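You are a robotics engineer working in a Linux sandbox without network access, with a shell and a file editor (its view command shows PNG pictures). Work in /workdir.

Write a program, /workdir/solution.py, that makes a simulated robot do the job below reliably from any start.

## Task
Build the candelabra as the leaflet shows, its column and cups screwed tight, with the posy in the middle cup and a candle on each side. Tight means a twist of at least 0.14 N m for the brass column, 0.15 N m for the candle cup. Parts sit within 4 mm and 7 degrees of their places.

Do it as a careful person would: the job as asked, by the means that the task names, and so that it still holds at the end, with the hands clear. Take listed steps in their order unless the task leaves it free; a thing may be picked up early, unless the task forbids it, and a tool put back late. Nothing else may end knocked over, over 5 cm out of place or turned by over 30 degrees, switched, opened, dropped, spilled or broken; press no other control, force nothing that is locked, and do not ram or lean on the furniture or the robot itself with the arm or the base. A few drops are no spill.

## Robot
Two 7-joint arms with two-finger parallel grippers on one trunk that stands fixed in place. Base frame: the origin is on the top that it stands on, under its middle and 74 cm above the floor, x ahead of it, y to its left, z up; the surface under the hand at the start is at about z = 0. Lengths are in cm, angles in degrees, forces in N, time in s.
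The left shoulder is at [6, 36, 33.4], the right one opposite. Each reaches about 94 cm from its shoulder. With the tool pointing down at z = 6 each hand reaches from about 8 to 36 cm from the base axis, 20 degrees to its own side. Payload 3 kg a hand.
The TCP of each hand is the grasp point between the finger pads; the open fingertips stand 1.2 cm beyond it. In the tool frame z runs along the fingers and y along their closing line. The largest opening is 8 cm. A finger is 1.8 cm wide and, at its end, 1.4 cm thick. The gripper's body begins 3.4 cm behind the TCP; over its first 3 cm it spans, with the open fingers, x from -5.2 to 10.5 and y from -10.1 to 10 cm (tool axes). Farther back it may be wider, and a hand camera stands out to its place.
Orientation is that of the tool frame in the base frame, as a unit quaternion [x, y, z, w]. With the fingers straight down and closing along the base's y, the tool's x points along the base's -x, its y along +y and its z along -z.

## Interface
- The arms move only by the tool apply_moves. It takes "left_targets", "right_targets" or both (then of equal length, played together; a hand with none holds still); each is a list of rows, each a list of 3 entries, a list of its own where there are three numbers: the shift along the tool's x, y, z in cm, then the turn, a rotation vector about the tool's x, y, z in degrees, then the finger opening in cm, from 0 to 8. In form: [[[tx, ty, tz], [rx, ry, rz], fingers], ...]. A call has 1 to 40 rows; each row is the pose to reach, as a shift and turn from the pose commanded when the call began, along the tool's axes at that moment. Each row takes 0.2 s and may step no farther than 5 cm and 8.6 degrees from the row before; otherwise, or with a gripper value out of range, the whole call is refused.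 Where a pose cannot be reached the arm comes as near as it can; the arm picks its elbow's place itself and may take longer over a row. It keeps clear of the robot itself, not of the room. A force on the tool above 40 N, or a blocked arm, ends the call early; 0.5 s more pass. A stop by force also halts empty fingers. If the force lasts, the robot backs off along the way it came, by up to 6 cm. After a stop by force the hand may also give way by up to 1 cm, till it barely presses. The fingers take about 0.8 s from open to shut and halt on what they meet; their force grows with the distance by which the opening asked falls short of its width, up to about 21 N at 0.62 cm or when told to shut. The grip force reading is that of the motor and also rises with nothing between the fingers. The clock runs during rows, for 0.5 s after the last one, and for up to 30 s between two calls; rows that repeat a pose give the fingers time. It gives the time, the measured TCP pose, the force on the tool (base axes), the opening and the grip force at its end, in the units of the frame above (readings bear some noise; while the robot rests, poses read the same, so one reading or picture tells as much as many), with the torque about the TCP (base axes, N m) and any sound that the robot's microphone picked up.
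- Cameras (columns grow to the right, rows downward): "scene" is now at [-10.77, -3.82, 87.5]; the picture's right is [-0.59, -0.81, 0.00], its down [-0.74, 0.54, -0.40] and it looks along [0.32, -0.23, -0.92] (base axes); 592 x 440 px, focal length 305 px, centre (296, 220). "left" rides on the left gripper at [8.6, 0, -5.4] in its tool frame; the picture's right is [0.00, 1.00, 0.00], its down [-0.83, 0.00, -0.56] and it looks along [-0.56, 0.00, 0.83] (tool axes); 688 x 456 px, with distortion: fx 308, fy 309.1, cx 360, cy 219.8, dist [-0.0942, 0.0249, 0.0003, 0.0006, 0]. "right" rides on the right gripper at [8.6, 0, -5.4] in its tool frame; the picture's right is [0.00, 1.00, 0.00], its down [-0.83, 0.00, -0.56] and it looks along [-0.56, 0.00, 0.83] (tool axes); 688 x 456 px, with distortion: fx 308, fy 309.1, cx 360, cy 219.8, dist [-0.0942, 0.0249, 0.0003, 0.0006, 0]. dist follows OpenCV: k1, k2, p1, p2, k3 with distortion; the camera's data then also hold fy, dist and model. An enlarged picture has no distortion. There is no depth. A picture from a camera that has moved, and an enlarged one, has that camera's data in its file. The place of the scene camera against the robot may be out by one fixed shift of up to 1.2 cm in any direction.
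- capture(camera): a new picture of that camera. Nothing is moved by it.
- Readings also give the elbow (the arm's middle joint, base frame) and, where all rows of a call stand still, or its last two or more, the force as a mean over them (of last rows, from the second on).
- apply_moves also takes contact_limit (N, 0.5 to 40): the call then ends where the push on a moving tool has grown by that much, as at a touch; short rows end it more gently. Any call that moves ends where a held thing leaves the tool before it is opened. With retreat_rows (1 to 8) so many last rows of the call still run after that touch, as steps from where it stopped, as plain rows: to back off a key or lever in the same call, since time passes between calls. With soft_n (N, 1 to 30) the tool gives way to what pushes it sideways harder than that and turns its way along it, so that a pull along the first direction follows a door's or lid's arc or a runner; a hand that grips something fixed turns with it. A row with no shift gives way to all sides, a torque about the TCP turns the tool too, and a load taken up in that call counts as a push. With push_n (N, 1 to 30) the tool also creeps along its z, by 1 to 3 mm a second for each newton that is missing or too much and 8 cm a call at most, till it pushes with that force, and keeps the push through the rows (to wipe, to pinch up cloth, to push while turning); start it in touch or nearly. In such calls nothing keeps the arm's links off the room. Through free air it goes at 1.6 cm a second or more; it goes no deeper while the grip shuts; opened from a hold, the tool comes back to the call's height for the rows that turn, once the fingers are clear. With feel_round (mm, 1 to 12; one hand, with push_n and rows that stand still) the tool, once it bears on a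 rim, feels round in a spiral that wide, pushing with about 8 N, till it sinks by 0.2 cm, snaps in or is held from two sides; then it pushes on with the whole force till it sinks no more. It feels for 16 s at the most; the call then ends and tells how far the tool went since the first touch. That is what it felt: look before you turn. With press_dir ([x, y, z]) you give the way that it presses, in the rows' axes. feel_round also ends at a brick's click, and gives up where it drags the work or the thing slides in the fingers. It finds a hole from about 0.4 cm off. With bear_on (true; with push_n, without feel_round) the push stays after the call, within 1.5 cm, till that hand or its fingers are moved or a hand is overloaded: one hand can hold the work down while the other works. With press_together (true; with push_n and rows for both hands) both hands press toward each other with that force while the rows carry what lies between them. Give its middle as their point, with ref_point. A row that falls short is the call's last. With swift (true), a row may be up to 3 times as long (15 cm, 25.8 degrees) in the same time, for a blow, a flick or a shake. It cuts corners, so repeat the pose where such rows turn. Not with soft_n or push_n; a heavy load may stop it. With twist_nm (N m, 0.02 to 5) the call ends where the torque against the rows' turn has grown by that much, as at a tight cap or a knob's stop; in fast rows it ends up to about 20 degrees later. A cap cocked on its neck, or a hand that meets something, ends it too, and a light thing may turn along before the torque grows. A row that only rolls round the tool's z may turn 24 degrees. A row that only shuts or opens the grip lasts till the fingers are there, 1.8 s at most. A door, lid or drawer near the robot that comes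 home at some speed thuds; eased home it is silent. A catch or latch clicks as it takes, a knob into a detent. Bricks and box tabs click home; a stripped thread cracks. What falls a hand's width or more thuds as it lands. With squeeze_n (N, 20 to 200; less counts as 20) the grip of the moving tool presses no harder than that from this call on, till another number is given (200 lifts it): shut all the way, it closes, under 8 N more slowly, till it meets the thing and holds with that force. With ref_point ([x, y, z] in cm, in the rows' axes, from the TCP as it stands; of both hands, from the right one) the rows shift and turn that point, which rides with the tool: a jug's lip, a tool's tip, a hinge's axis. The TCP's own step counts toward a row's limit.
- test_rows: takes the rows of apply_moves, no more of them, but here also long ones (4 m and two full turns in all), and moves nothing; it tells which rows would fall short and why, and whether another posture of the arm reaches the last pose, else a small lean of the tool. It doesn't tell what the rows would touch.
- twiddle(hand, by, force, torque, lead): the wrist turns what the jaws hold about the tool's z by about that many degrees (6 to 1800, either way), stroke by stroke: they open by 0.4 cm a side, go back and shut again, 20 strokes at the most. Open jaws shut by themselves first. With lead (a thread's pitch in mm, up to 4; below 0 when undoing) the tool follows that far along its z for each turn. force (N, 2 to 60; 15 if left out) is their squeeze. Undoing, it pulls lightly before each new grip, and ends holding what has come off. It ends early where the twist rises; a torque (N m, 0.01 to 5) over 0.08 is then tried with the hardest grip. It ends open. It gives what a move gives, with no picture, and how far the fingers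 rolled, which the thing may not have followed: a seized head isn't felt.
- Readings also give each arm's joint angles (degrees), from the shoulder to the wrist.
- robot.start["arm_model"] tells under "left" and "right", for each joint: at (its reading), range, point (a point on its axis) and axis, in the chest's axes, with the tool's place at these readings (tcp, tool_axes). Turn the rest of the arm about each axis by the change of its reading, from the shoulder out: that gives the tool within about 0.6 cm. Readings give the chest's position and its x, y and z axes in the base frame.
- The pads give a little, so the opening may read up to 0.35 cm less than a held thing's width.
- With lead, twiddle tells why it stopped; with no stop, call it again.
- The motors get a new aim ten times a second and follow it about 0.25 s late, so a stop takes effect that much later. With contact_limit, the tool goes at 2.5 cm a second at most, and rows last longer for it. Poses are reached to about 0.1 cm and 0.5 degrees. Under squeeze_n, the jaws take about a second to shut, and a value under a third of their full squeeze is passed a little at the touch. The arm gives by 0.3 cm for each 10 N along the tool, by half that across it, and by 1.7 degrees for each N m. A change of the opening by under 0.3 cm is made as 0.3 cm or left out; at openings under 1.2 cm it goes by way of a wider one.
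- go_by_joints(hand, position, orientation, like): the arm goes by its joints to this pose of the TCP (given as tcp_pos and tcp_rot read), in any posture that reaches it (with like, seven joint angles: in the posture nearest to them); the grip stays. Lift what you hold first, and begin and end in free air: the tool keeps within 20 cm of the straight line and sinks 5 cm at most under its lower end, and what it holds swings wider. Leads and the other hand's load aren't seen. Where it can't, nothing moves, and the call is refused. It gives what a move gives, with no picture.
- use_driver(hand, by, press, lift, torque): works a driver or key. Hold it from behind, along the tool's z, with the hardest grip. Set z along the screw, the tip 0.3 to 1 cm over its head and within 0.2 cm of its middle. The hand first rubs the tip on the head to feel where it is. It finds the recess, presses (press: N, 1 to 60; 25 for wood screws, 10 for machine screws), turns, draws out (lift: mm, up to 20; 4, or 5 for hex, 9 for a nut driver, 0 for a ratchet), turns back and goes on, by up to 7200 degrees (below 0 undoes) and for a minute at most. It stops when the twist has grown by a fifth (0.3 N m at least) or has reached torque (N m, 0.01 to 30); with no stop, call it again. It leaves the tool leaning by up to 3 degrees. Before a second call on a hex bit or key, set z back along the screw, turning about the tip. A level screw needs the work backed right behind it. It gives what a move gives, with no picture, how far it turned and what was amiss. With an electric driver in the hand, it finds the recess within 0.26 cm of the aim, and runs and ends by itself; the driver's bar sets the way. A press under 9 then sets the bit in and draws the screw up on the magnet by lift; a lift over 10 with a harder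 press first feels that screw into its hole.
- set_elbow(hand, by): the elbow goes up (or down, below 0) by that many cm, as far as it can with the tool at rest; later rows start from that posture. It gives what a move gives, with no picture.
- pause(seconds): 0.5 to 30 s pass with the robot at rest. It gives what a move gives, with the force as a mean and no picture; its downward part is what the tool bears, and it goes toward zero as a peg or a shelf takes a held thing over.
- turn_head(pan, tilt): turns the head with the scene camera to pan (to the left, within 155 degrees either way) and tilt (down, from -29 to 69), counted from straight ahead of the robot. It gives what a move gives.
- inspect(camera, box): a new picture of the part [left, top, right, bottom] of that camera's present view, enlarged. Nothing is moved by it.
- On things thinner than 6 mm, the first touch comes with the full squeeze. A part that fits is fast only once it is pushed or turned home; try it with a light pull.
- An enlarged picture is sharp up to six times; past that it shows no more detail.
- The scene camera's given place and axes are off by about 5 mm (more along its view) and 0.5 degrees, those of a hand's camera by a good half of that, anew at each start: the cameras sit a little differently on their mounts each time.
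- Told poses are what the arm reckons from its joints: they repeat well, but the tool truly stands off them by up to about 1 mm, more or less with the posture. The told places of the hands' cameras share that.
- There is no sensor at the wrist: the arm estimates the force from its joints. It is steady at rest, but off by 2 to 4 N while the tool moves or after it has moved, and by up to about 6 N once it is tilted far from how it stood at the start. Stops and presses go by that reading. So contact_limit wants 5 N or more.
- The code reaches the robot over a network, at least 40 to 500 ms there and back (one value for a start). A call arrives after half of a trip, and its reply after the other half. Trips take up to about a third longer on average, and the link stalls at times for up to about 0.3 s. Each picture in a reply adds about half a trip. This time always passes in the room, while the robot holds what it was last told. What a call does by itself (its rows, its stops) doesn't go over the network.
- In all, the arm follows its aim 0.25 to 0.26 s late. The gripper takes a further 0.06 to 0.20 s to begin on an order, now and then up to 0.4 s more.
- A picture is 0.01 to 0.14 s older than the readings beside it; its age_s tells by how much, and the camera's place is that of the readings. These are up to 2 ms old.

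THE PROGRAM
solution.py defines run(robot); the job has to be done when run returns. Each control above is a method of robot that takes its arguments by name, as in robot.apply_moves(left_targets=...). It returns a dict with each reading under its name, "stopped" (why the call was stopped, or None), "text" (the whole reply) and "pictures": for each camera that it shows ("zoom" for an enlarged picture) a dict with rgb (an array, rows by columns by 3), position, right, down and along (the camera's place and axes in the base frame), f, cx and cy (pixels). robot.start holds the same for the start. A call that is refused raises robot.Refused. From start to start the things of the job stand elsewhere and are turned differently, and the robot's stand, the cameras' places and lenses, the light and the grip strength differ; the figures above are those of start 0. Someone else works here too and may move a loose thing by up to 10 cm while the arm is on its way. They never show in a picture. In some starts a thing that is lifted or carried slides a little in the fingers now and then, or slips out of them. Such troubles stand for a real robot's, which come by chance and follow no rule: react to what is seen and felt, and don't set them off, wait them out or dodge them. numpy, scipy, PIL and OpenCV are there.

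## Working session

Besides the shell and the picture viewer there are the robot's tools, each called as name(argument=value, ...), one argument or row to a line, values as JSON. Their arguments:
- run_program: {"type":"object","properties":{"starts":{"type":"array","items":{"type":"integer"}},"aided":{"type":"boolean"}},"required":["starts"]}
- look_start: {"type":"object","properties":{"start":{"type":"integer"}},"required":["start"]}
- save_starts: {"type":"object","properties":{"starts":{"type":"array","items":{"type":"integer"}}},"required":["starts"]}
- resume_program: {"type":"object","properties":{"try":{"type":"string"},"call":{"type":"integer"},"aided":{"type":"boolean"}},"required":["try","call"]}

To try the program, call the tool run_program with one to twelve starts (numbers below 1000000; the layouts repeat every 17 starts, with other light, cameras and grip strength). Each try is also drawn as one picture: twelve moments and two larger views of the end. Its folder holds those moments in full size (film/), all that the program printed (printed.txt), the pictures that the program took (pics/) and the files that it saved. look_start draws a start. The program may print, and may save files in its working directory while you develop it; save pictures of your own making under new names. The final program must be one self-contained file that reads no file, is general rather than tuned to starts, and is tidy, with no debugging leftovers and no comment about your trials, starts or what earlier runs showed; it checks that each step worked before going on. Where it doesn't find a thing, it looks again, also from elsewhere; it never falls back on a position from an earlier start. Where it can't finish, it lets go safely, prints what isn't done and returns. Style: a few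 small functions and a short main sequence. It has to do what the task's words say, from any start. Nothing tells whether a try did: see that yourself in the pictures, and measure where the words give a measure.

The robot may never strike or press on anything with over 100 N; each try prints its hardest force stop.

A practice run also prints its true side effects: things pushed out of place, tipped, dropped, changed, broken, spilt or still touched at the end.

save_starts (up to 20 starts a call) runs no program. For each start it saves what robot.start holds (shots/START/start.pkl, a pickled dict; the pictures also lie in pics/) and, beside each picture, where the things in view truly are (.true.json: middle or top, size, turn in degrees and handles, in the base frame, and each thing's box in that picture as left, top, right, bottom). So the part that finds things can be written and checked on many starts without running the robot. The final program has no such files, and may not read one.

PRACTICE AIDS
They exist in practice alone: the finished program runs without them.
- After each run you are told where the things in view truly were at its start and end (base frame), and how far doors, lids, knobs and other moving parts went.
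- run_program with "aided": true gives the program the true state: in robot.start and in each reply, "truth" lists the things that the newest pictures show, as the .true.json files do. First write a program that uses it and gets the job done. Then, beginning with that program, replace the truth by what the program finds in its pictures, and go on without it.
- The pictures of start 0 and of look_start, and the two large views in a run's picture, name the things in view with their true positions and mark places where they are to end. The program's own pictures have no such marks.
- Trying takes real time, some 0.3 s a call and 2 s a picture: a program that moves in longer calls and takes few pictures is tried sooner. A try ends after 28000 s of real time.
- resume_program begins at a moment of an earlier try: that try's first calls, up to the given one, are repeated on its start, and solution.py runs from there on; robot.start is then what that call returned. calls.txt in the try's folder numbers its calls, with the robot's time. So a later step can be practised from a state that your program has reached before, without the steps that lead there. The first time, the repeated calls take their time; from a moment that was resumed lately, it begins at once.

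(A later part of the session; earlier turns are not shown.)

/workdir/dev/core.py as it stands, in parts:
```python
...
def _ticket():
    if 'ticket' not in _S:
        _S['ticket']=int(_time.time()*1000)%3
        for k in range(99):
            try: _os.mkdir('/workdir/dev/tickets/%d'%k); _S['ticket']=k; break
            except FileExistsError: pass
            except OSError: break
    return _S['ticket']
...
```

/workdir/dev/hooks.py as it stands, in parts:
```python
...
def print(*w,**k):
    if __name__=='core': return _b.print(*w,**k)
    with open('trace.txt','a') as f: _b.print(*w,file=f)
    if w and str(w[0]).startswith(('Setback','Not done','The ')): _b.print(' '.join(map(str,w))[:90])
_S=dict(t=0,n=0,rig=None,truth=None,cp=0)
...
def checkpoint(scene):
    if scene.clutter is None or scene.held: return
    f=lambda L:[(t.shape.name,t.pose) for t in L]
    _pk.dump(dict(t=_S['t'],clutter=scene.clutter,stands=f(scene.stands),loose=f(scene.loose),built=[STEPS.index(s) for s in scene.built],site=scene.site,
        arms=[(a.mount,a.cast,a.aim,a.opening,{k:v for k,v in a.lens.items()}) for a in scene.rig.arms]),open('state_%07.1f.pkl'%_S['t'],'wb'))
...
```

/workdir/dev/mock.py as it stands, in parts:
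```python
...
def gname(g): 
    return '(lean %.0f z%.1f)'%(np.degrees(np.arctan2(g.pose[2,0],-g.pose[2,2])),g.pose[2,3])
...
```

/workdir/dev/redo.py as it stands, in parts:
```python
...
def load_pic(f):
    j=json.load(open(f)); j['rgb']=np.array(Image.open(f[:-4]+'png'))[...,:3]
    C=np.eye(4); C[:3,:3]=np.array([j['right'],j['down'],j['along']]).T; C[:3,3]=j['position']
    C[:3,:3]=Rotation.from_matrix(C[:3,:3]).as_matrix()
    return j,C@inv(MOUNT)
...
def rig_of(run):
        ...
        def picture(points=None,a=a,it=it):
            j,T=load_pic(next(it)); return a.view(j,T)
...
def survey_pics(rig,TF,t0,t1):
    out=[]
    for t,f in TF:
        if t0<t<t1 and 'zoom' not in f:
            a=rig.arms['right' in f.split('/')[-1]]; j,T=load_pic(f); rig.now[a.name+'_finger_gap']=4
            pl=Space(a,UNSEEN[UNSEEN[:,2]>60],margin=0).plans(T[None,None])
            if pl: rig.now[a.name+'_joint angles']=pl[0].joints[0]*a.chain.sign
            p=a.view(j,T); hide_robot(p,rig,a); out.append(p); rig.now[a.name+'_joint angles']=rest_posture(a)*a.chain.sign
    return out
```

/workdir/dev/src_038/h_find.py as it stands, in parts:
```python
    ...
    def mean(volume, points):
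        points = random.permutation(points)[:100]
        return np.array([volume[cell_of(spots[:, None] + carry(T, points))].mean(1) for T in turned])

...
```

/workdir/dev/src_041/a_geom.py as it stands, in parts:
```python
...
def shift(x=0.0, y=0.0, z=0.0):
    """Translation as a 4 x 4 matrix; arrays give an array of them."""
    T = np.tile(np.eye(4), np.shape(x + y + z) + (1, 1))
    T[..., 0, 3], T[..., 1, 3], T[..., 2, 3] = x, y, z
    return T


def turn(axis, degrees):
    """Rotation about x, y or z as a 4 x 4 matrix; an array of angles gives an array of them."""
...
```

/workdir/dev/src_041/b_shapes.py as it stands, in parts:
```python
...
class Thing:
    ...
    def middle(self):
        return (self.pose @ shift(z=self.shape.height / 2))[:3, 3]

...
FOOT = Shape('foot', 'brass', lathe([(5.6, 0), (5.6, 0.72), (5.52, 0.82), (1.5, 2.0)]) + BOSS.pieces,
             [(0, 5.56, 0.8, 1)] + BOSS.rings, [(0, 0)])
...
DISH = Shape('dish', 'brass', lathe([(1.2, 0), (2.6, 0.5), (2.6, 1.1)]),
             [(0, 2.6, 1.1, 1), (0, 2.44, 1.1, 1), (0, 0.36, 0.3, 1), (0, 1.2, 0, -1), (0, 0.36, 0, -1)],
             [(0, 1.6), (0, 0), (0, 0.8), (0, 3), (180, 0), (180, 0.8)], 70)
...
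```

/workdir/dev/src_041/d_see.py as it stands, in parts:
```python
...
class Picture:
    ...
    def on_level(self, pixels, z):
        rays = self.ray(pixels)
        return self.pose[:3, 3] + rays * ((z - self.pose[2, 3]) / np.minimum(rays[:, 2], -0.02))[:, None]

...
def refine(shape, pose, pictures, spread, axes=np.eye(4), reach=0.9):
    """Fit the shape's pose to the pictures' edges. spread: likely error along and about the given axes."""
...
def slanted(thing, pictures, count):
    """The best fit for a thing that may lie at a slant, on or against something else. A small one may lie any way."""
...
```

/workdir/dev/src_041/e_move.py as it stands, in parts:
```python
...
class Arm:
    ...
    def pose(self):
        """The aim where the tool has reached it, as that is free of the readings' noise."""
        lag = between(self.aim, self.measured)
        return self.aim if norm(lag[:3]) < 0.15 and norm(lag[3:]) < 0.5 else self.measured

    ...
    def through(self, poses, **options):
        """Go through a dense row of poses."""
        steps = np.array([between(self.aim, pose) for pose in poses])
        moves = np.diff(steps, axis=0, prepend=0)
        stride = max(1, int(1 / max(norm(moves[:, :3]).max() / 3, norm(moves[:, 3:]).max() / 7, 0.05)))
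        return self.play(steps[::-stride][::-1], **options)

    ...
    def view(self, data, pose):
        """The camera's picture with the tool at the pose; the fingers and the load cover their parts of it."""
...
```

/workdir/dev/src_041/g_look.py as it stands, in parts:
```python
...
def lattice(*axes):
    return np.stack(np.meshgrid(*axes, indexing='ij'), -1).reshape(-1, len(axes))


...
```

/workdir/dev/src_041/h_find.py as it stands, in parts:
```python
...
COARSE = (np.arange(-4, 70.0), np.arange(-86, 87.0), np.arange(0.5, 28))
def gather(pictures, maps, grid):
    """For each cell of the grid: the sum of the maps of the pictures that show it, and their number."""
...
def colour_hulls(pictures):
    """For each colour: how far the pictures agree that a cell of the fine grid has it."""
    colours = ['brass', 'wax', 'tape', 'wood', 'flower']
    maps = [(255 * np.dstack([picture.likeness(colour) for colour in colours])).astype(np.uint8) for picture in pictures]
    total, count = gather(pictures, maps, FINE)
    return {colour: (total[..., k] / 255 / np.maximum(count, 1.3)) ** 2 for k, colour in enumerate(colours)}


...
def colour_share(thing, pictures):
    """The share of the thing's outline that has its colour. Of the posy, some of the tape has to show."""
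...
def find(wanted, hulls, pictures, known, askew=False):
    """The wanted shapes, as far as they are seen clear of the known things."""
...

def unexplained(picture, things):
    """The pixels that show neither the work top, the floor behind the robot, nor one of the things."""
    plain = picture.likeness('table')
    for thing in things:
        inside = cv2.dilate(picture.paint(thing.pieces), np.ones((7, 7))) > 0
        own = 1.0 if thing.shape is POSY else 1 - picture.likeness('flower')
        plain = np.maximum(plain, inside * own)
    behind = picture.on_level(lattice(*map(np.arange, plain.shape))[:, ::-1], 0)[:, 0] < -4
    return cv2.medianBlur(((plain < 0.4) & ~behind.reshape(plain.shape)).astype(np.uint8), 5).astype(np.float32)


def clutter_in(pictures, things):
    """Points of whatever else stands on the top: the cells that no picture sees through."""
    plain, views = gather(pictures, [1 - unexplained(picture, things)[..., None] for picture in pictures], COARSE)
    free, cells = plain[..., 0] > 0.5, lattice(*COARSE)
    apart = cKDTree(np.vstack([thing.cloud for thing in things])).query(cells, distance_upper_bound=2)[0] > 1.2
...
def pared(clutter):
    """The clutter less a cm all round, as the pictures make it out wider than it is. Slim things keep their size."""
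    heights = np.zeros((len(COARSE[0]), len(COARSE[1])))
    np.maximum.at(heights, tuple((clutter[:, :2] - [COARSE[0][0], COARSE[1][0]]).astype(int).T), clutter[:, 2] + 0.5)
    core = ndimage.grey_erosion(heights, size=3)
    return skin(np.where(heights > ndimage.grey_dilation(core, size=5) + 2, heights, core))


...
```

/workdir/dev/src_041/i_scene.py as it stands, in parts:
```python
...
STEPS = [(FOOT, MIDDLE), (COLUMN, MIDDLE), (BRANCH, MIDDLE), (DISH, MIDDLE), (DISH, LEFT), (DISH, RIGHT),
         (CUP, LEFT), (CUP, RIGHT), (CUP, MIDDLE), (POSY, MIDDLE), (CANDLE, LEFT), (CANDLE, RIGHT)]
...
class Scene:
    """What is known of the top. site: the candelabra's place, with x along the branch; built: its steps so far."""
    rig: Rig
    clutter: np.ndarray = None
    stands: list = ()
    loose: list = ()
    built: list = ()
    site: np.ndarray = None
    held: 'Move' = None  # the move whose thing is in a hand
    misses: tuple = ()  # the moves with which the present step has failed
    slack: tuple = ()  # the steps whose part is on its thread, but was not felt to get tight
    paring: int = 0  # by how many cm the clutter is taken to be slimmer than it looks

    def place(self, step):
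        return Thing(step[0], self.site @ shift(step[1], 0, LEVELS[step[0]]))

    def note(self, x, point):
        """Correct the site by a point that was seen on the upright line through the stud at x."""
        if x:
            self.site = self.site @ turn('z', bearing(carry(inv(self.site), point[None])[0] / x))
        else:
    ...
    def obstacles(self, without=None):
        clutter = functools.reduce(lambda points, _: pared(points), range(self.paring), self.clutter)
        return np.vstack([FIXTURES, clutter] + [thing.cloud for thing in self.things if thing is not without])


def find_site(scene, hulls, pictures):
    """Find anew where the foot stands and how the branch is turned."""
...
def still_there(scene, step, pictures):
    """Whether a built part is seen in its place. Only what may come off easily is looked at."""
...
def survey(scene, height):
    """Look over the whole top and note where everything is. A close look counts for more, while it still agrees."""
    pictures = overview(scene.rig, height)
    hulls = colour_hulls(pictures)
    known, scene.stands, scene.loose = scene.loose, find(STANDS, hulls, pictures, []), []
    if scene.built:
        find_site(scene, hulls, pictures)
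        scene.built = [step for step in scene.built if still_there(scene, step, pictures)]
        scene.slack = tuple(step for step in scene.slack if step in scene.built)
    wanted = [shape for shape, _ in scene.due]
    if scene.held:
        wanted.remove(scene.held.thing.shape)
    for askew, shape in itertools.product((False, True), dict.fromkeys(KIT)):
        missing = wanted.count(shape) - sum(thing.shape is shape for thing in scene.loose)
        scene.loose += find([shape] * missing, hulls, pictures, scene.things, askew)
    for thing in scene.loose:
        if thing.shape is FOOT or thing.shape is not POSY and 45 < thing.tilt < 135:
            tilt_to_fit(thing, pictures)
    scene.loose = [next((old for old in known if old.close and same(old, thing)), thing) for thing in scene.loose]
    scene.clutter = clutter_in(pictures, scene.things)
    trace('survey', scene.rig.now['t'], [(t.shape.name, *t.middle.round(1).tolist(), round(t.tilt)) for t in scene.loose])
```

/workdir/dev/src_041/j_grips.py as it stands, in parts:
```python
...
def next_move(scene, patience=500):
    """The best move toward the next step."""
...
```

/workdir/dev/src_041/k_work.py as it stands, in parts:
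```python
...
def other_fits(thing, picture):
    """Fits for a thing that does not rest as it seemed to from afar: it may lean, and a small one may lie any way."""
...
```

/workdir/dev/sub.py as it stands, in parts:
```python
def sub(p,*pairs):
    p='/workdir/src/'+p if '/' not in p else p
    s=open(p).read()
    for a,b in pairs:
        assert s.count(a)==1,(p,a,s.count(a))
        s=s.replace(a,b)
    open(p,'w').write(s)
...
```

```bash
cd /workdir; cat > /tmp/g.py <<'E'
from redo import *
def side_top(picture):
    light = np.log(cv2.GaussianBlur(picture.rgb.mean(2), (0, 0), 1.5) + 6)
    even = cv2.morphologyEx(light, cv2.MORPH_GRADIENT, np.ones((5, 5))) < 0.06
    grey = cv2.blur(abs(picture.red) + abs(picture.yellow), (5, 5)) < 0.13
    wide = cv2.morphologyEx((even & grey & (picture.covered == 0)).astype(np.uint8), cv2.MORPH_OPEN, np.ones((31, 31)))
    return cv2.dilate(wide, np.ones((25, 25)))
out=[]
for run in ('041_start118','041_start113','041_start116'):
    rig,TF=rig_of(run)
    P=survey_pics(rig,TF,5,75)[:10]
    for p in P:
        x=p.on_level(lattice(*map(np.arange, p.covered.shape))[:, ::-1], 0)[:, 0].reshape(p.covered.shape)
        m=side_top(p)>0; im=p.rgb.copy(); im[m&(x<38)]=im[m&(x<38)]*.5+[0,120,0]; im[m&(x>=38)]=im[m&(x>=38)]*.5+[120,0,0]; im[p.covered>0]*=.5
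        out.append(cv2.resize(im.clip(0,255).astype(np.uint8),(310,205)))
while len(out)%5: out.append(out[0]*0)
Image.fromarray(np.vstack([np.hstack(out[i:i+5]) for i in range(0,len(out),5)])).save('/tmp/m.png')
E
time ./py /tmp/g.py; cat /tmp/o3.txt
```

```text
[    0]   mounts [0.87 0.87 0.75 0.87 0.73 0.87 0.86 0.88 0.74 0.87 0.87 0.87 0.87 0.88 0.87 0.87 0.88 0.87 0.86 0.75 0.87 0.75 0.88 0.86]
[    0]   left mount [-0.25 -0.1   0.16  0.05 -0.13 -0.06]
[    0]   mounts [0.46 0.81 0.81 0.82 0.84 0.45 0.82 0.87 0.78 0.81 0.83 0.85 0.82 0.81 0.82 0.88 0.83 0.81 0.82 0.83 0.82 0.82 0.83 0.83]
[    0]   right mount [-0.22  0.16 -0.63 -0.07  0.03  0.03]
[    0]   mounts [0.3  0.9  0.77 0.31 0.67 0.75 0.9  0.58 0.9  0.89 0.59 0.78 0.9  0.79 0.89 0.62 0.78 0.76 0.78 0.9  0.89 0.9  0.78 0.9 ]
[    0]   left mount [-0.08  0.3   0.54  0.01 -0.05 -0.02]
[    0]   mounts [0.83 0.75 0.83 0.84 0.84 0.5  0.83 0.84 0.78 0.83 0.83 0.84 0.41 0.84 0.83 0.83 0.83 0.84 0.84 0.84 0.83 0.83 0.72 0.83]
[    0]   right mount [-0.08 -0.09  0.21  0.09  0.07  0.15]
[    0]   mounts [0.84 0.86 0.85 0.87 0.86 0.86 0.86 0.85 0.87 0.85 0.85 0.86 0.87 0.85 0.87 0.85 0.87 0.86 0.85 0.86 0.76 0.84 0.85 0.87]
[    0]   left mount [ 0.22  0.42 -0.41  0.01  0.03  0.17]
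[    0]   mounts [0.42 0.87 0.85 0.86 0.85 0.87 0.85 0.88 0.86 0.88 0.86 0.87 0.86 0.88 0.85 0.41 0.85 0.71 0.87 0.86 0.42 0.84 0.89 0.86]
[    0]   right mount [-0.22 -0.1  -0.52  0.1   0.05 -0.  ]
real	0m20.379s
user	0m21.059s
sys	0m0.311s
```

View /tmp/m.png

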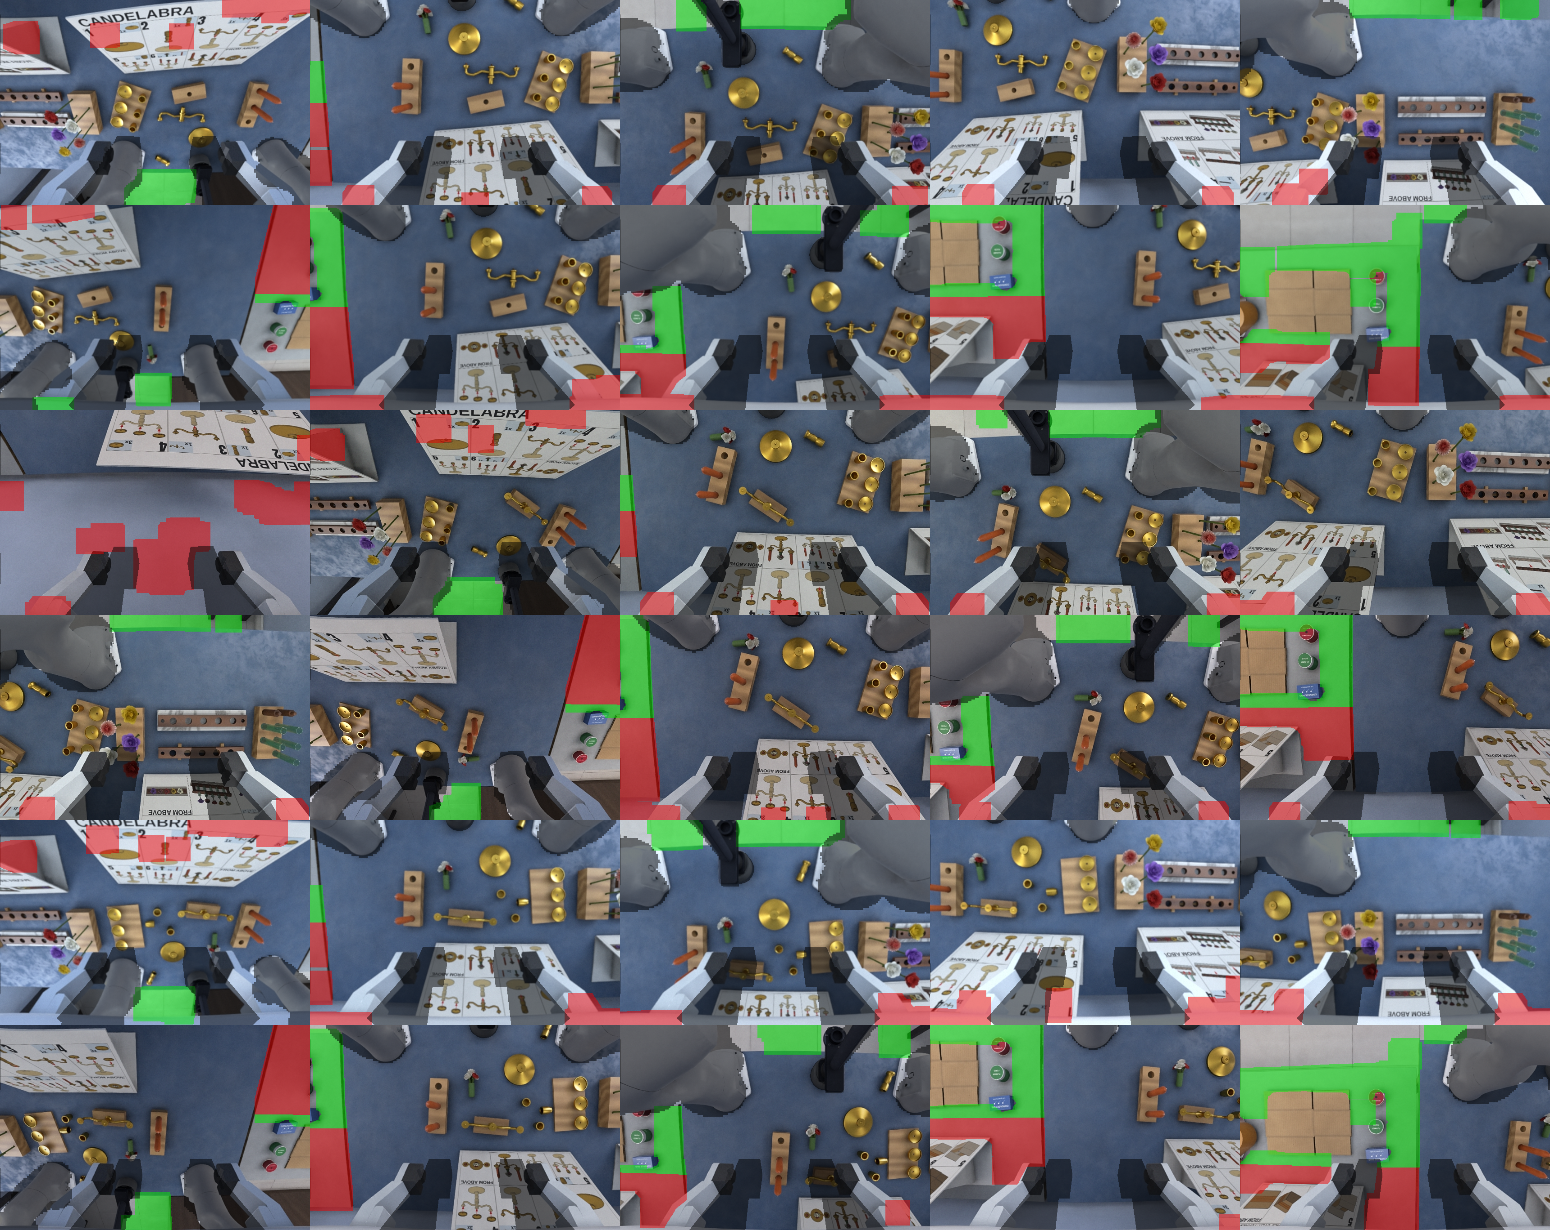

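```bash
cd /workdir; cat > /tmp/e.py <<'E'
import sys; sys.path.insert(0,'/workdir/dev')
from sub import *
sub('h_find.py',
('''    behind = picture.on_level(lattice(*map(np.arange, plain.shape))[:, ::-1], 0)[:, 0] < -4
    return cv2.medianBlur(((plain < 0.4) & ~behind.reshape(plain.shape)).astype(np.uint8), 5).astype(np.float32)


def clutter_in(pictures, things):
    """Points of whatever else stands on the top: the cells that no picture sees through."""
    plain, views = gather(pictures, [1 - unexplained(picture, things)[..., None] for picture in pictures], COARSE)
''','''    ahead = picture.on_level(lattice(*map(np.arange, plain.shape))[:, ::-1], 0)[:, 0].reshape(plain.shape)
    if beyond:
        plain = np.maximum(plain, side_top(picture) * (ahead < 42))
    return cv2.medianBlur(((plain < 0.4) & (ahead > -4)).astype(np.uint8), 5).astype(np.float32)


def clutter_in(pictures, things, beyond=False):
    """Points of whatever else stands on the top: the cells that no picture sees through.

    A top beside the work top counts as one tall block, unless the look goes beyond the edge.
    """
    plain, views = gather(pictures, [1 - unexplained(picture, things, beyond)[..., None] for picture in pictures], COARSE)
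'''),
('''def unexplained(picture, things):
''','''def side_top(picture):
    """The pixels that show a wide, even, grey surface. The hand itself fills the foot of the picture."""
    light = np.log(cv2.GaussianBlur(picture.rgb.mean(2), (0, 0), 1.5) + 6)
    even = cv2.morphologyEx(light, cv2.MORPH_GRADIENT, np.ones((5, 5))) < 0.06
    even &= (cv2.blur(abs(picture.red) + abs(picture.yellow), (5, 5)) < 0.13) & (picture.covered == 0)
    even[int(0.84 * len(even)):] = False
    return cv2.dilate(cv2.morphologyEx(even.astype(np.uint8), cv2.MORPH_OPEN, np.ones((27, 27))), np.ones((17, 17)))


def unexplained(picture, things, beyond):
'''))
sub('i_scene.py',
('''    clutter: np.ndarray = None
''','''    clutter: np.ndarray = None
'''),
('''    paring: int = 0  # by how many cm the clutter is taken to be slimmer than it looks
''','''    paring: int = 0  # how many times the clutter is taken to be slimmer than it looks
    slimmer: tuple = ()  # the clutter after each paring
'''),
('''        clutter = functools.reduce(lambda points, _: pared(points), range(self.paring), self.clutter)
''','''        clutter = [self.clutter, *self.slimmer][self.paring]
'''),
('''    scene.clutter = clutter_in(pictures, scene.things)
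''','''    scene.clutter, slim = clutter_in(pictures, scene.things), pared(clutter_in(pictures, scene.things, True))
    scene.slimmer = slim, pared(slim)
'''))
E
python3 /tmp/e.py; cat /tmp/o3.txt; grep -n "def state_of" -A16 dev/mock.py; grep -n "def checkpoint" -A14 dev/*.py src/*.py | head -40
```

```text
9
67 s: pushing the column with the right hand
Setback: the column is not where it was seen
172 s: moving the column with the left hand
Setback: the column slipped from the fingers
278 s: moving the column with the right hand
332 s: fitting the column with the right hand
522 s: fitting the branch with the right hand
553 s: fitting the dish with the right hand
593 s: fitting the dish with the right hand
639 s: fitting the dish with the right hand
Setback: the dish slipped from the fingers
730 s: fitting the dish with the left hand
Setback: the dish is not where it was seen
836 s: fitting the dish with the left hand
Setback: the dish is not where it was seen
949 s: fitting the dish with the right hand
Setback: the dish is not where it was seen
1062 s: fitting the dish with the right hand
Setback: the dish is not where it was seen
1165 s: fitting the dish with the left hand
Setback: the dish is not where it was seen
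1269 s: fitting the dish with the left hand
Setback: the dish is not where it was seen
1376 s: fitting the dish with the right hand
Setback: the dish is not where it was seen
Not done: a dish is not in place; a cup is not in place; a cup is not in place; a cup is not in place; a posy is not in place; a candle is not in place; a candle is not in place

[('branch holder', array([36.1,  1.2,  1.5]), np.float64(3.0)), ('candle block', array([ 18. , -16.2,   1.6]), np.float64(3.0)), ('board', array([29.6, 27.5,  0.3]), np.float64(0.5333333333333333))]
[(array([15.9, 23.4,  1.5]), 90.0), (array([36.4, 23.4,  2.5]), 0.0), (array([31.8, 23.4,  2.3]), 90.0)]
False [(array([22.2, 12.8,  0.5]), 0, np.float64(0.63)), (array([27.9, 14.7,  0.5]), 0, np.float64(0.61))] 2.694307804107666
   all [([22.2, 12.8, 0.5], 0, np.float64(0.63)), ([27.9, 14.7, 0.5], 0, np.float64(0.61)), ([27.6, 13.1, 0.6], 0, np.float64(0.6)), ([21.6, 14.4, 0.5], 0, np.float64(0.59)), ([31.0, 23.3, 3.5], 0, np.float64(0.59)), ([23.8, 11.4, 0.6], 0, np.float64(0.58)), ([25.6, 11.4, 0.6], 0, np.float64(0.58)), ([27.7, 15.5, 0.6], 180, np.float64(0.55)), ([23.6, 17.6, 0.6], 180, np.float64(0.5)), ([26.4, 17.4, 0.6], 180, np.float64(0.5)), ([21.6, 14.5, 0.5], 180, np.float64(0.48)), ([24.6, 11.3, 0.6], 180, np.float64(0.46))]
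True [(array([30.9, 23. ,  3.9]), 146, np.float64(0.62)), (array([28.7, 15.1,  2.5]), 126, np.float64(0.53)), (array([23.9, 10.9,  2.3]), 50, np.float64(0.53))] 1.2614026069641113
   all [([30.9, 23.0, 3.9], 146, np.float64(0.62)), ([30.7, 22.9, 3.1], 46, np.float64(0.6)), ([28.7, 15.1, 2.5], 126, np.float64(0.53)), ([23.9, 10.9, 2.3], 50, np.float64(0.53)), ([28.2, 15.0, 2.0], 46, np.float64(0.53)), ([22.3, 12.2, 1.7], 41, np.float64(0.52)), ([27.6, 17.6, 2.7], 124, np.float64(0.51)), ([21.6, 15.6, 2.0], 38, np.float64(0.51)), ([24.5, 10.7, 2.7], 53, np.float64(0.49)), ([21.6, 16.8, 2.5], 130, np.float64(0.46)), ([24.0, 10.5, 2.7], 129, np.float64(0.46)), ([21.9, 17.4, 2.3], 127, np.float64(0.45))]
19:def state_of(run,t):
20-    f=min(glob.glob(f'/workdir/runs/{run}/state_*'),key=lambda f:abs(float(f.split('state_')[1][:-4])-t))
21-    k=int(run.split('start')[1])%17
22-    class R: start=pickle.load(open(f'/workdir/shots/{k}/start.pkl','rb'))
23-    sc=restored(R,f)
24-    for a in sc.rig.arms: sc.rig.now[a.name+'_joint angles']=rest_posture(a,np.zeros(2))*a.chain.sign
25-    return sc
26-def crop(im,u,r,s):
27-    x,y=map(int,u); return cv2.resize(im[max(y-r,0):y+r,max(x-r,0):x+r],(2*r*s,2*r*s),interpolation=cv2.INTER_CUBIC)
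dev/core.py:2306:def checkpoint(scene):
dev/core.py-2307-    if scene.clutter is None or scene.held: return
dev/core.py-2308-    f=lambda L:[(t.shape.name,t.pose) for t in L]
dev/core.py-2309-    _pk.dump(dict(t=_S['t'],clutter=scene.clutter,stands=f(scene.stands),loose=f(scene.loose),built=[STEPS.index(s) for s in scene.built],site=scene.site,
dev/core.py-2310-        arms=[(a.mount,a.cast,a.aim,a.opening,{k:v for k,v in a.lens.items()}) for a in scene.rig.arms]),open('state_%07.1f.pkl'%_S['t'],'wb'))
dev/core.py-2311-def restored(robot,path):
dev/core.py-2312-    d=_pk.load(open(path,'rb')); robot.start.setdefault('pictures',{})
dev/core.py-2313-    for n,a in zip(('left','right'),d['arms']): robot.start['pictures'].setdefault(n,a[4])
dev/core.py-2314-    rig=Rig(robot)
dev/core.py-2315-    for a,s in zip(rig.arms,d['arms']): a.mount,a.cast,a.aim,a.opening,a.lens=s
dev/core.py-2316-    f=lambda L:[Thing(_SH[n],p) for n,p in L]
dev/core.py-2317-    return Scene(rig,d['clutter'],f(d['stands']),f(d['loose']),[STEPS[i] for i in d['built']],d['site'])
dev/core.py-2318-def dump_survey(pictures):
dev/core.py-2319-    _pk.dump([dict(rgb=cv2.imencode('.png',p.rgb.astype(np.uint8))[1],covered=np.packbits(p.covered>0),pose=p.pose,f=p.focal,c=p.middle,dist=p.dist,
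dev/core.py-2320-        cast=(np.log(cv2.GaussianBlur(p.rgb,(0,0),.6)[0,0]+6)@[1,-1,0]-p.red[0,0],np.log(cv2.GaussianBlur(p.rgb,(0,0),.6)[0,0]+6)@[0,1,-1]-p.yellow[0,0])) for p in pictures],open('survey_%04d.pkl'%_S['t'],'wb'))
--
dev/hooks.py:46:def checkpoint(scene):
dev/hooks.py-47-    if scene.clutter is None or scene.held: return
dev/hooks.py-48-    f=lambda L:[(t.shape.name,t.pose) for t in L]
dev/hooks.py-49-    _pk.dump(dict(t=_S['t'],clutter=scene.clutter,stands=f(scene.stands),loose=f(scene.loose),built=[STEPS.index(s) for s in scene.built],site=scene.site,
dev/hooks.py-50-        arms=[(a.mount,a.cast,a.aim,a.opening,{k:v for k,v in a.lens.items()}) for a in scene.rig.arms]),open('state_%07.1f.pkl'%_S['t'],'wb'))
dev/hooks.py-51-def restored(robot,path):
dev/hooks.py-52-    d=_pk.load(open(path,'rb')); robot.start.setdefault('pictures',{})
dev/hooks.py-53-    for n,a in zip(('left','right'),d['arms']): robot.start['pictures'].setdefault(n,a[4])
dev/hooks.py-54-    rig=Rig(robot)
dev/hooks.py-55-    for a,s in zip(rig.arms,d['arms']): a.mount,a.cast,a.aim,a.opening,a.lens=s
dev/hooks.py-56-    f=lambda L:[Thing(_SH[n],p) for n,p in L]
dev/hooks.py-57-    return Scene(rig,d['clutter'],f(d['stands']),f(d['loose']),[STEPS[i] for i in d['built']],d['site'])
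dev/hooks.py-58-def dump_survey(pictures):
dev/hooks.py-59-    _pk.dump([dict(rgb=cv2.imencode('.png',p.rgb.astype(np.uint8))[1],covered=np.packbits(p.covered>0),pose=p.pose,f=p.focal,c=p.middle,dist=p.dist,
dev/hooks.py-60-        cast=(np.log(cv2.GaussianBlur(p.rgb,(0,0),.6)[0,0]+6)@[1,-1,0]-p.red[0,0],np.log(cv2.GaussianBlur(p.rgb,(0,0),.6)[0,0]+6)@[0,1,-1]-p.yellow[0,0])) for p in pictures],open('survey_%04d.pkl'%_S['t'],'wb'))
```

```bash
cd /workdir; python3 - <<'E'
import re
s=open('dev/hooks.py').read()
s=s.replace("    return Scene(rig,d['clutter'],f(d['stands']),f(d['loose']),[STEPS[i] for i in d['built']],d['site'])","    return Scene(rig,d['clutter'],f(d['stands']),f(d['loose']),[STEPS[i] for i in d['built']],d['site'],slimmer=d.get('slimmer') or (pared(d['clutter']),pared(pared(d['clutter']))))")
s=s.replace("clutter=scene.clutter,stands","clutter=scene.clutter,slimmer=scene.slimmer,stands")
open('dev/hooks.py','w').write(s)
E
./build; cat > /tmp/r2.py <<'E'
from redo import *
import os,time
core.trace=lambda *w:print(*w) if w[0] in('survey','slant','there') else None
rig,TF=rig_of('041_start118')
P=survey_pics(rig,TF,1550,1610)
core.overview=lambda rig,h:P
sc=Scene(rig,None,[],[],STEPS[:11],shift(14.2,2)@turn('z',-160+180))
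t=time.time(); survey(sc,50); print(time.time()-t)
core._S['t']=0; os.chdir('/tmp'); checkpoint(sc); os.rename('/tmp/state_00000.0.pkl','/workdir/runs/041_start118/state_01605.0.pkl')
c=sc.slimmer[0]
for x in range(4,50,2):
    print('%2d'%x,' '.join('%2d'%(c[(c[:,0]==x)&(c[:,1]==y),2].max(initial=-.5)+.5) if ((c[:,0]==x)&(c[:,1]==y)).any() else ' .' for y in range(-80,-44)))
print('  ',' '.join('%2d'%-y for y in range(-80,-44)))
m=next_move(sc); print(sc.paring,m.arm.name,m.grip and gname(m.grip),m.step,time.time()-t)
E
cat > /tmp/r3.py <<'E'
from redo import *
import os,time
core.trace=lambda *w:print(*w) if w[0] in('survey','slant','there') else None
rig,TF=rig_of('041_start111')
P=survey_pics(rig,TF,670,735); print(len(P))
core.overview=lambda rig,h:P
h=colour_hulls(P); f=find([FOOT],h,P,[]); print(f[0].middle)
sc=Scene(rig,None,[],[],STEPS[:5],shift(*f[0].middle[:2]))
find_site(sc,h,P)
for flip in (0,180):
    s2=replace(sc,site=sc.site@turn('z',flip)); 
    print([still_there(s2,st,P) for st in STEPS[3:6]])
    if still_there(s2,STEPS[4],P): break
sc=s2; survey(sc,50)
core._S['t']=1; os.chdir('/tmp'); checkpoint(sc); os.rename('/tmp/state_00001.0.pkl','/workdir/runs/041_start111/state_00730.0.pkl')
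d=[t for t in sc.loose if t.shape is DISH][0]
print('level',refine(DISH,d.pose,P,[0.3, 0.3, 0.05, 0, 0, 3])[1])
for n in (10,10,40):
    t=time.time(); pose,q=slanted(d,P,n); T=Thing(DISH,pose); print(n,q,T.middle.round(1),round(T.tilt),pose[:3,2].round(2),colour_share(T,P),time.time()-t)
for t,f in TF:
    if t>740 and 'zoom' in f:
        j,T=load_pic(f); a=min(rig.arms,key=lambda a:0); a=rig.arms[int(t>900 and t<1150 or t>1400)]
        rig.now[a.name+'_finger_gap']=6.4; p=a.view(j,T)
        fits=list(other_fits(d,p)); pose,q=fits[0]; T=Thing(DISH,pose)
        print(t,round(q+.08,2),T.middle.round(1),round(T.tilt),pose[:3,2].round(2),round(colour_share(T,[p]),2),round(max(f[1] for f in fits[1:]),2),flush=True)
E
(./py /tmp/r2.py > /tmp/o2.txt 2>&1 &); ./py /tmp/r3.py; cat /tmp/o2.txt
```

```text
10
[24.75 14.56  1.75]
there dish 0.0 0.9101486748545572 0.9495135201231366
there dish -8.8 0.922068463219228 0.907123520481441
there dish 8.8 0.3859857482185273 0.4349032231312733
[np.True_, np.True_, np.False_]
there dish -8.8 0.922068463219228 0.907123520481441
there dish 0.0 0.9084461637653127 0.9501212816715481
there dish -8.8 0.92 0.9088749714956608
slant cup 0.72 0.7380607814761215 60.098243861027655
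survey 0.0 [('dish', 31.4, 23.6, 2.2, 0), ('cup', 15.9, 23.5, 1.4, 90), ('cup', 36.4, 23.4, 2.5, 0), ('candle', 24.8, -15.2, 7.1, 0), ('candle', 18.0, -16.3, 7.1, 0), ('posy', 26.1, -29.6, 1.9, 78), ('cup', 30.6, 23.6, 4.1, 55)]
level 0.7505030181086519
10 0.8739365815931941 [31.7 23.5  2.9] 45 [ 0.7  -0.08  0.71] 0.8949454954286635 2.7538726329803467
10 0.8686244204018547 [31.7 23.6  2.8] 47 [ 0.71 -0.15  0.68] 0.9056608204897798 1.7282917499542236
40 0.8808 [31.7 23.6  2.8] 48 [ 0.74 -0.07  0.67] 0.9272038836417527 10.133744955062866
765.4 0.45 [31.8 24.   2.6] 102 [-0.61 -0.77 -0.2 ] 0.94 0.1
872.9 0.68 [31.7 23.6  2.6] 47 [ 0.73 -0.07  0.68] 0.94 0.22
983.1 0.81 [32.6 23.7  2.4] 126 [-0.81  0.05 -0.59] 0.76 0.29
1094.3 0.47 [31.6 23.9  2.7] 102 [-0.55 -0.81 -0.21] 0.95 0.11
1202.3 0.89 [32.  23.6  3.1] 134 [-0.72  0.06 -0.69] 0.63 0.13
1304.8 0.58 [32.1 23.5  3. ] 133 [-0.72  0.08 -0.69] 0.91 0.09
1409.8 0.56 [31.2 23.9  2.7] 119 [ 0.37 -0.79 -0.49] 0.95 0.17
there posy 0.0 0.42 0.9633126995487353
there candle -8.8 0.9320754716981132 0.8322270950364159
survey 0.0 [('candle', 25.3, -51.6, 1.0, 90)]
14.304312944412231
 4  .  .  .  .  .  .  .  .  .  .  .  .  .  .  .  .  .  .  .  .  .  .  .  .  .  .  .  .  .  .  .  .  .  .  .  .
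 6  .  .  .  .  .  .  .  .  .  .  .  .  .  .  .  .  .  .  .  .  .  .  .  .  .  .  .  .  .  .  .  .  .  .  .  .
 8  .  .  .  .  .  .  .  .  .  .  .  .  .  .  .  .  .  .  .  .  .  .  .  .  .  .  .  .  .  .  .  .  .  .  .  .
10  .  .  .  .  .  .  .  .  .  .  .  .  .  .  .  .  .  .  .  .  .  .  .  .  .  .  .  .  .  .  .  .  .  .  .  .
12 10 10 10  .  .  .  .  .  .  .  .  3  5  7  9  .  .  .  .  .  .  .  .  .  .  .  .  .  .  .  .  .  .  .  .  .
14 19 19 19 19 19 19 19 19  .  .  .  2  7 13 13  .  .  .  .  .  .  .  .  . 13  .  .  .  .  .  .  .  .  .  .  .
16 19 19 19 19 19 19 19 19  .  .  .  2  3 11 19  .  .  .  .  .  .  .  .  . 15  .  .  .  .  .  .  .  .  .  .  .
18 19 19 19 19 19 19 19 19  .  .  .  2  3  4 16  .  .  .  .  .  .  .  .  . 15  .  .  .  .  .  .  .  .  .  .  .
20 19 19 19 19 19 19 19 19  .  .  .  2  3  4 16 19  .  .  .  .  .  .  .  . 16  .  .  .  .  .  .  .  .  .  .  .
22 19 19 19 19 19 19 19 19  2  2  2  3  5 14 18 19  .  .  .  .  .  .  .  . 16  .  .  .  .  .  .  .  .  .  .  .
24 19 19 19 19 19 19 19 19  1  1  1  2 10 14 18 19  .  .  .  .  .  .  .  . 17  .  .  .  .  .  .  .  .  .  .  .
26 19 19 18 18 18 18 18 18  1  1  1  2 10 14 15  .  .  .  .  .  .  .  .  .  .  .  .  .  .  .  .  .  .  .  .  .
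28 12 12 12 12 12 12 13 13 13 13 15 18 19 19 19  .  . 17  .  .  .  .  .  .  .  .  .  .  .  .  .  .  .  .  .  .
30  6  6  6  6  7  7  7  7  9 12 15 18 19 19 19  .  .  .  .  .  .  .  .  .  .  .  .  .  .  .  .  .  .  .  .  .
32  .  1  1  1  4  4  4  6  9 12 19 19 19 19 19  .  .  .  .  .  .  .  .  .  .  .  .  .  .  .  .  .  .  .  .  .
34  .  .  .  . 19  .  .  .  .  .  .  .  .  .  .  .  . 19 19  .  .  .  .  .  .  .  .  .  .  .  .  .  .  .  .  .
36  .  .  .  .  .  .  .  .  .  .  .  .  .  .  .  .  .  .  . 13 15 15 16 17 16  .  .  .  .  .  .  .  .  .  .  .
38  .  .  .  .  .  .  .  .  .  .  .  .  .  .  .  .  .  .  .  .  .  .  .  .  .  .  .  .  .  .  .  .  .  .  .  .
40  .  .  .  .  .  .  .  .  .  .  .  .  .  .  .  .  .  .  .  .  .  .  .  .  .  .  .  .  .  .  .  .  .  .  .  .
42  .  .  .  .  .  .  .  .  .  .  .  .  .  .  .  .  .  .  .  .  .  .  .  .  .  .  .  .  .  .  .  .  .  .  .  .
44  3  3  3  3  3  3  3  3  3  3  3  1  1  1  1  1  1  1  1  1  1  1  1  1  1  1  .  .  .  .  .  .  .  .  .  .
46  7  7  7  7  7  7  7  7  7  7  7  5  5  5  5  5  5  5  5  5  5  5  5  5  5  2  .  .  .  .  .  .  .  .  .  .
48 11 11 11 11 11 11 11 11 11 11 11  9  9  9  9  9  9  9  9  9  9  9  9  9  7  2  .  .  .  .  . 16  .  .  . 16
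   80 79 78 77 76 75 74 73 72 71 70 69 68 67 66 65 64 63 62 61 60 59 58 57 56 55 54 53 52 51 50 49 48 47 46 45
1 right (lean -75 z7.8) None 25.45952582359314
```

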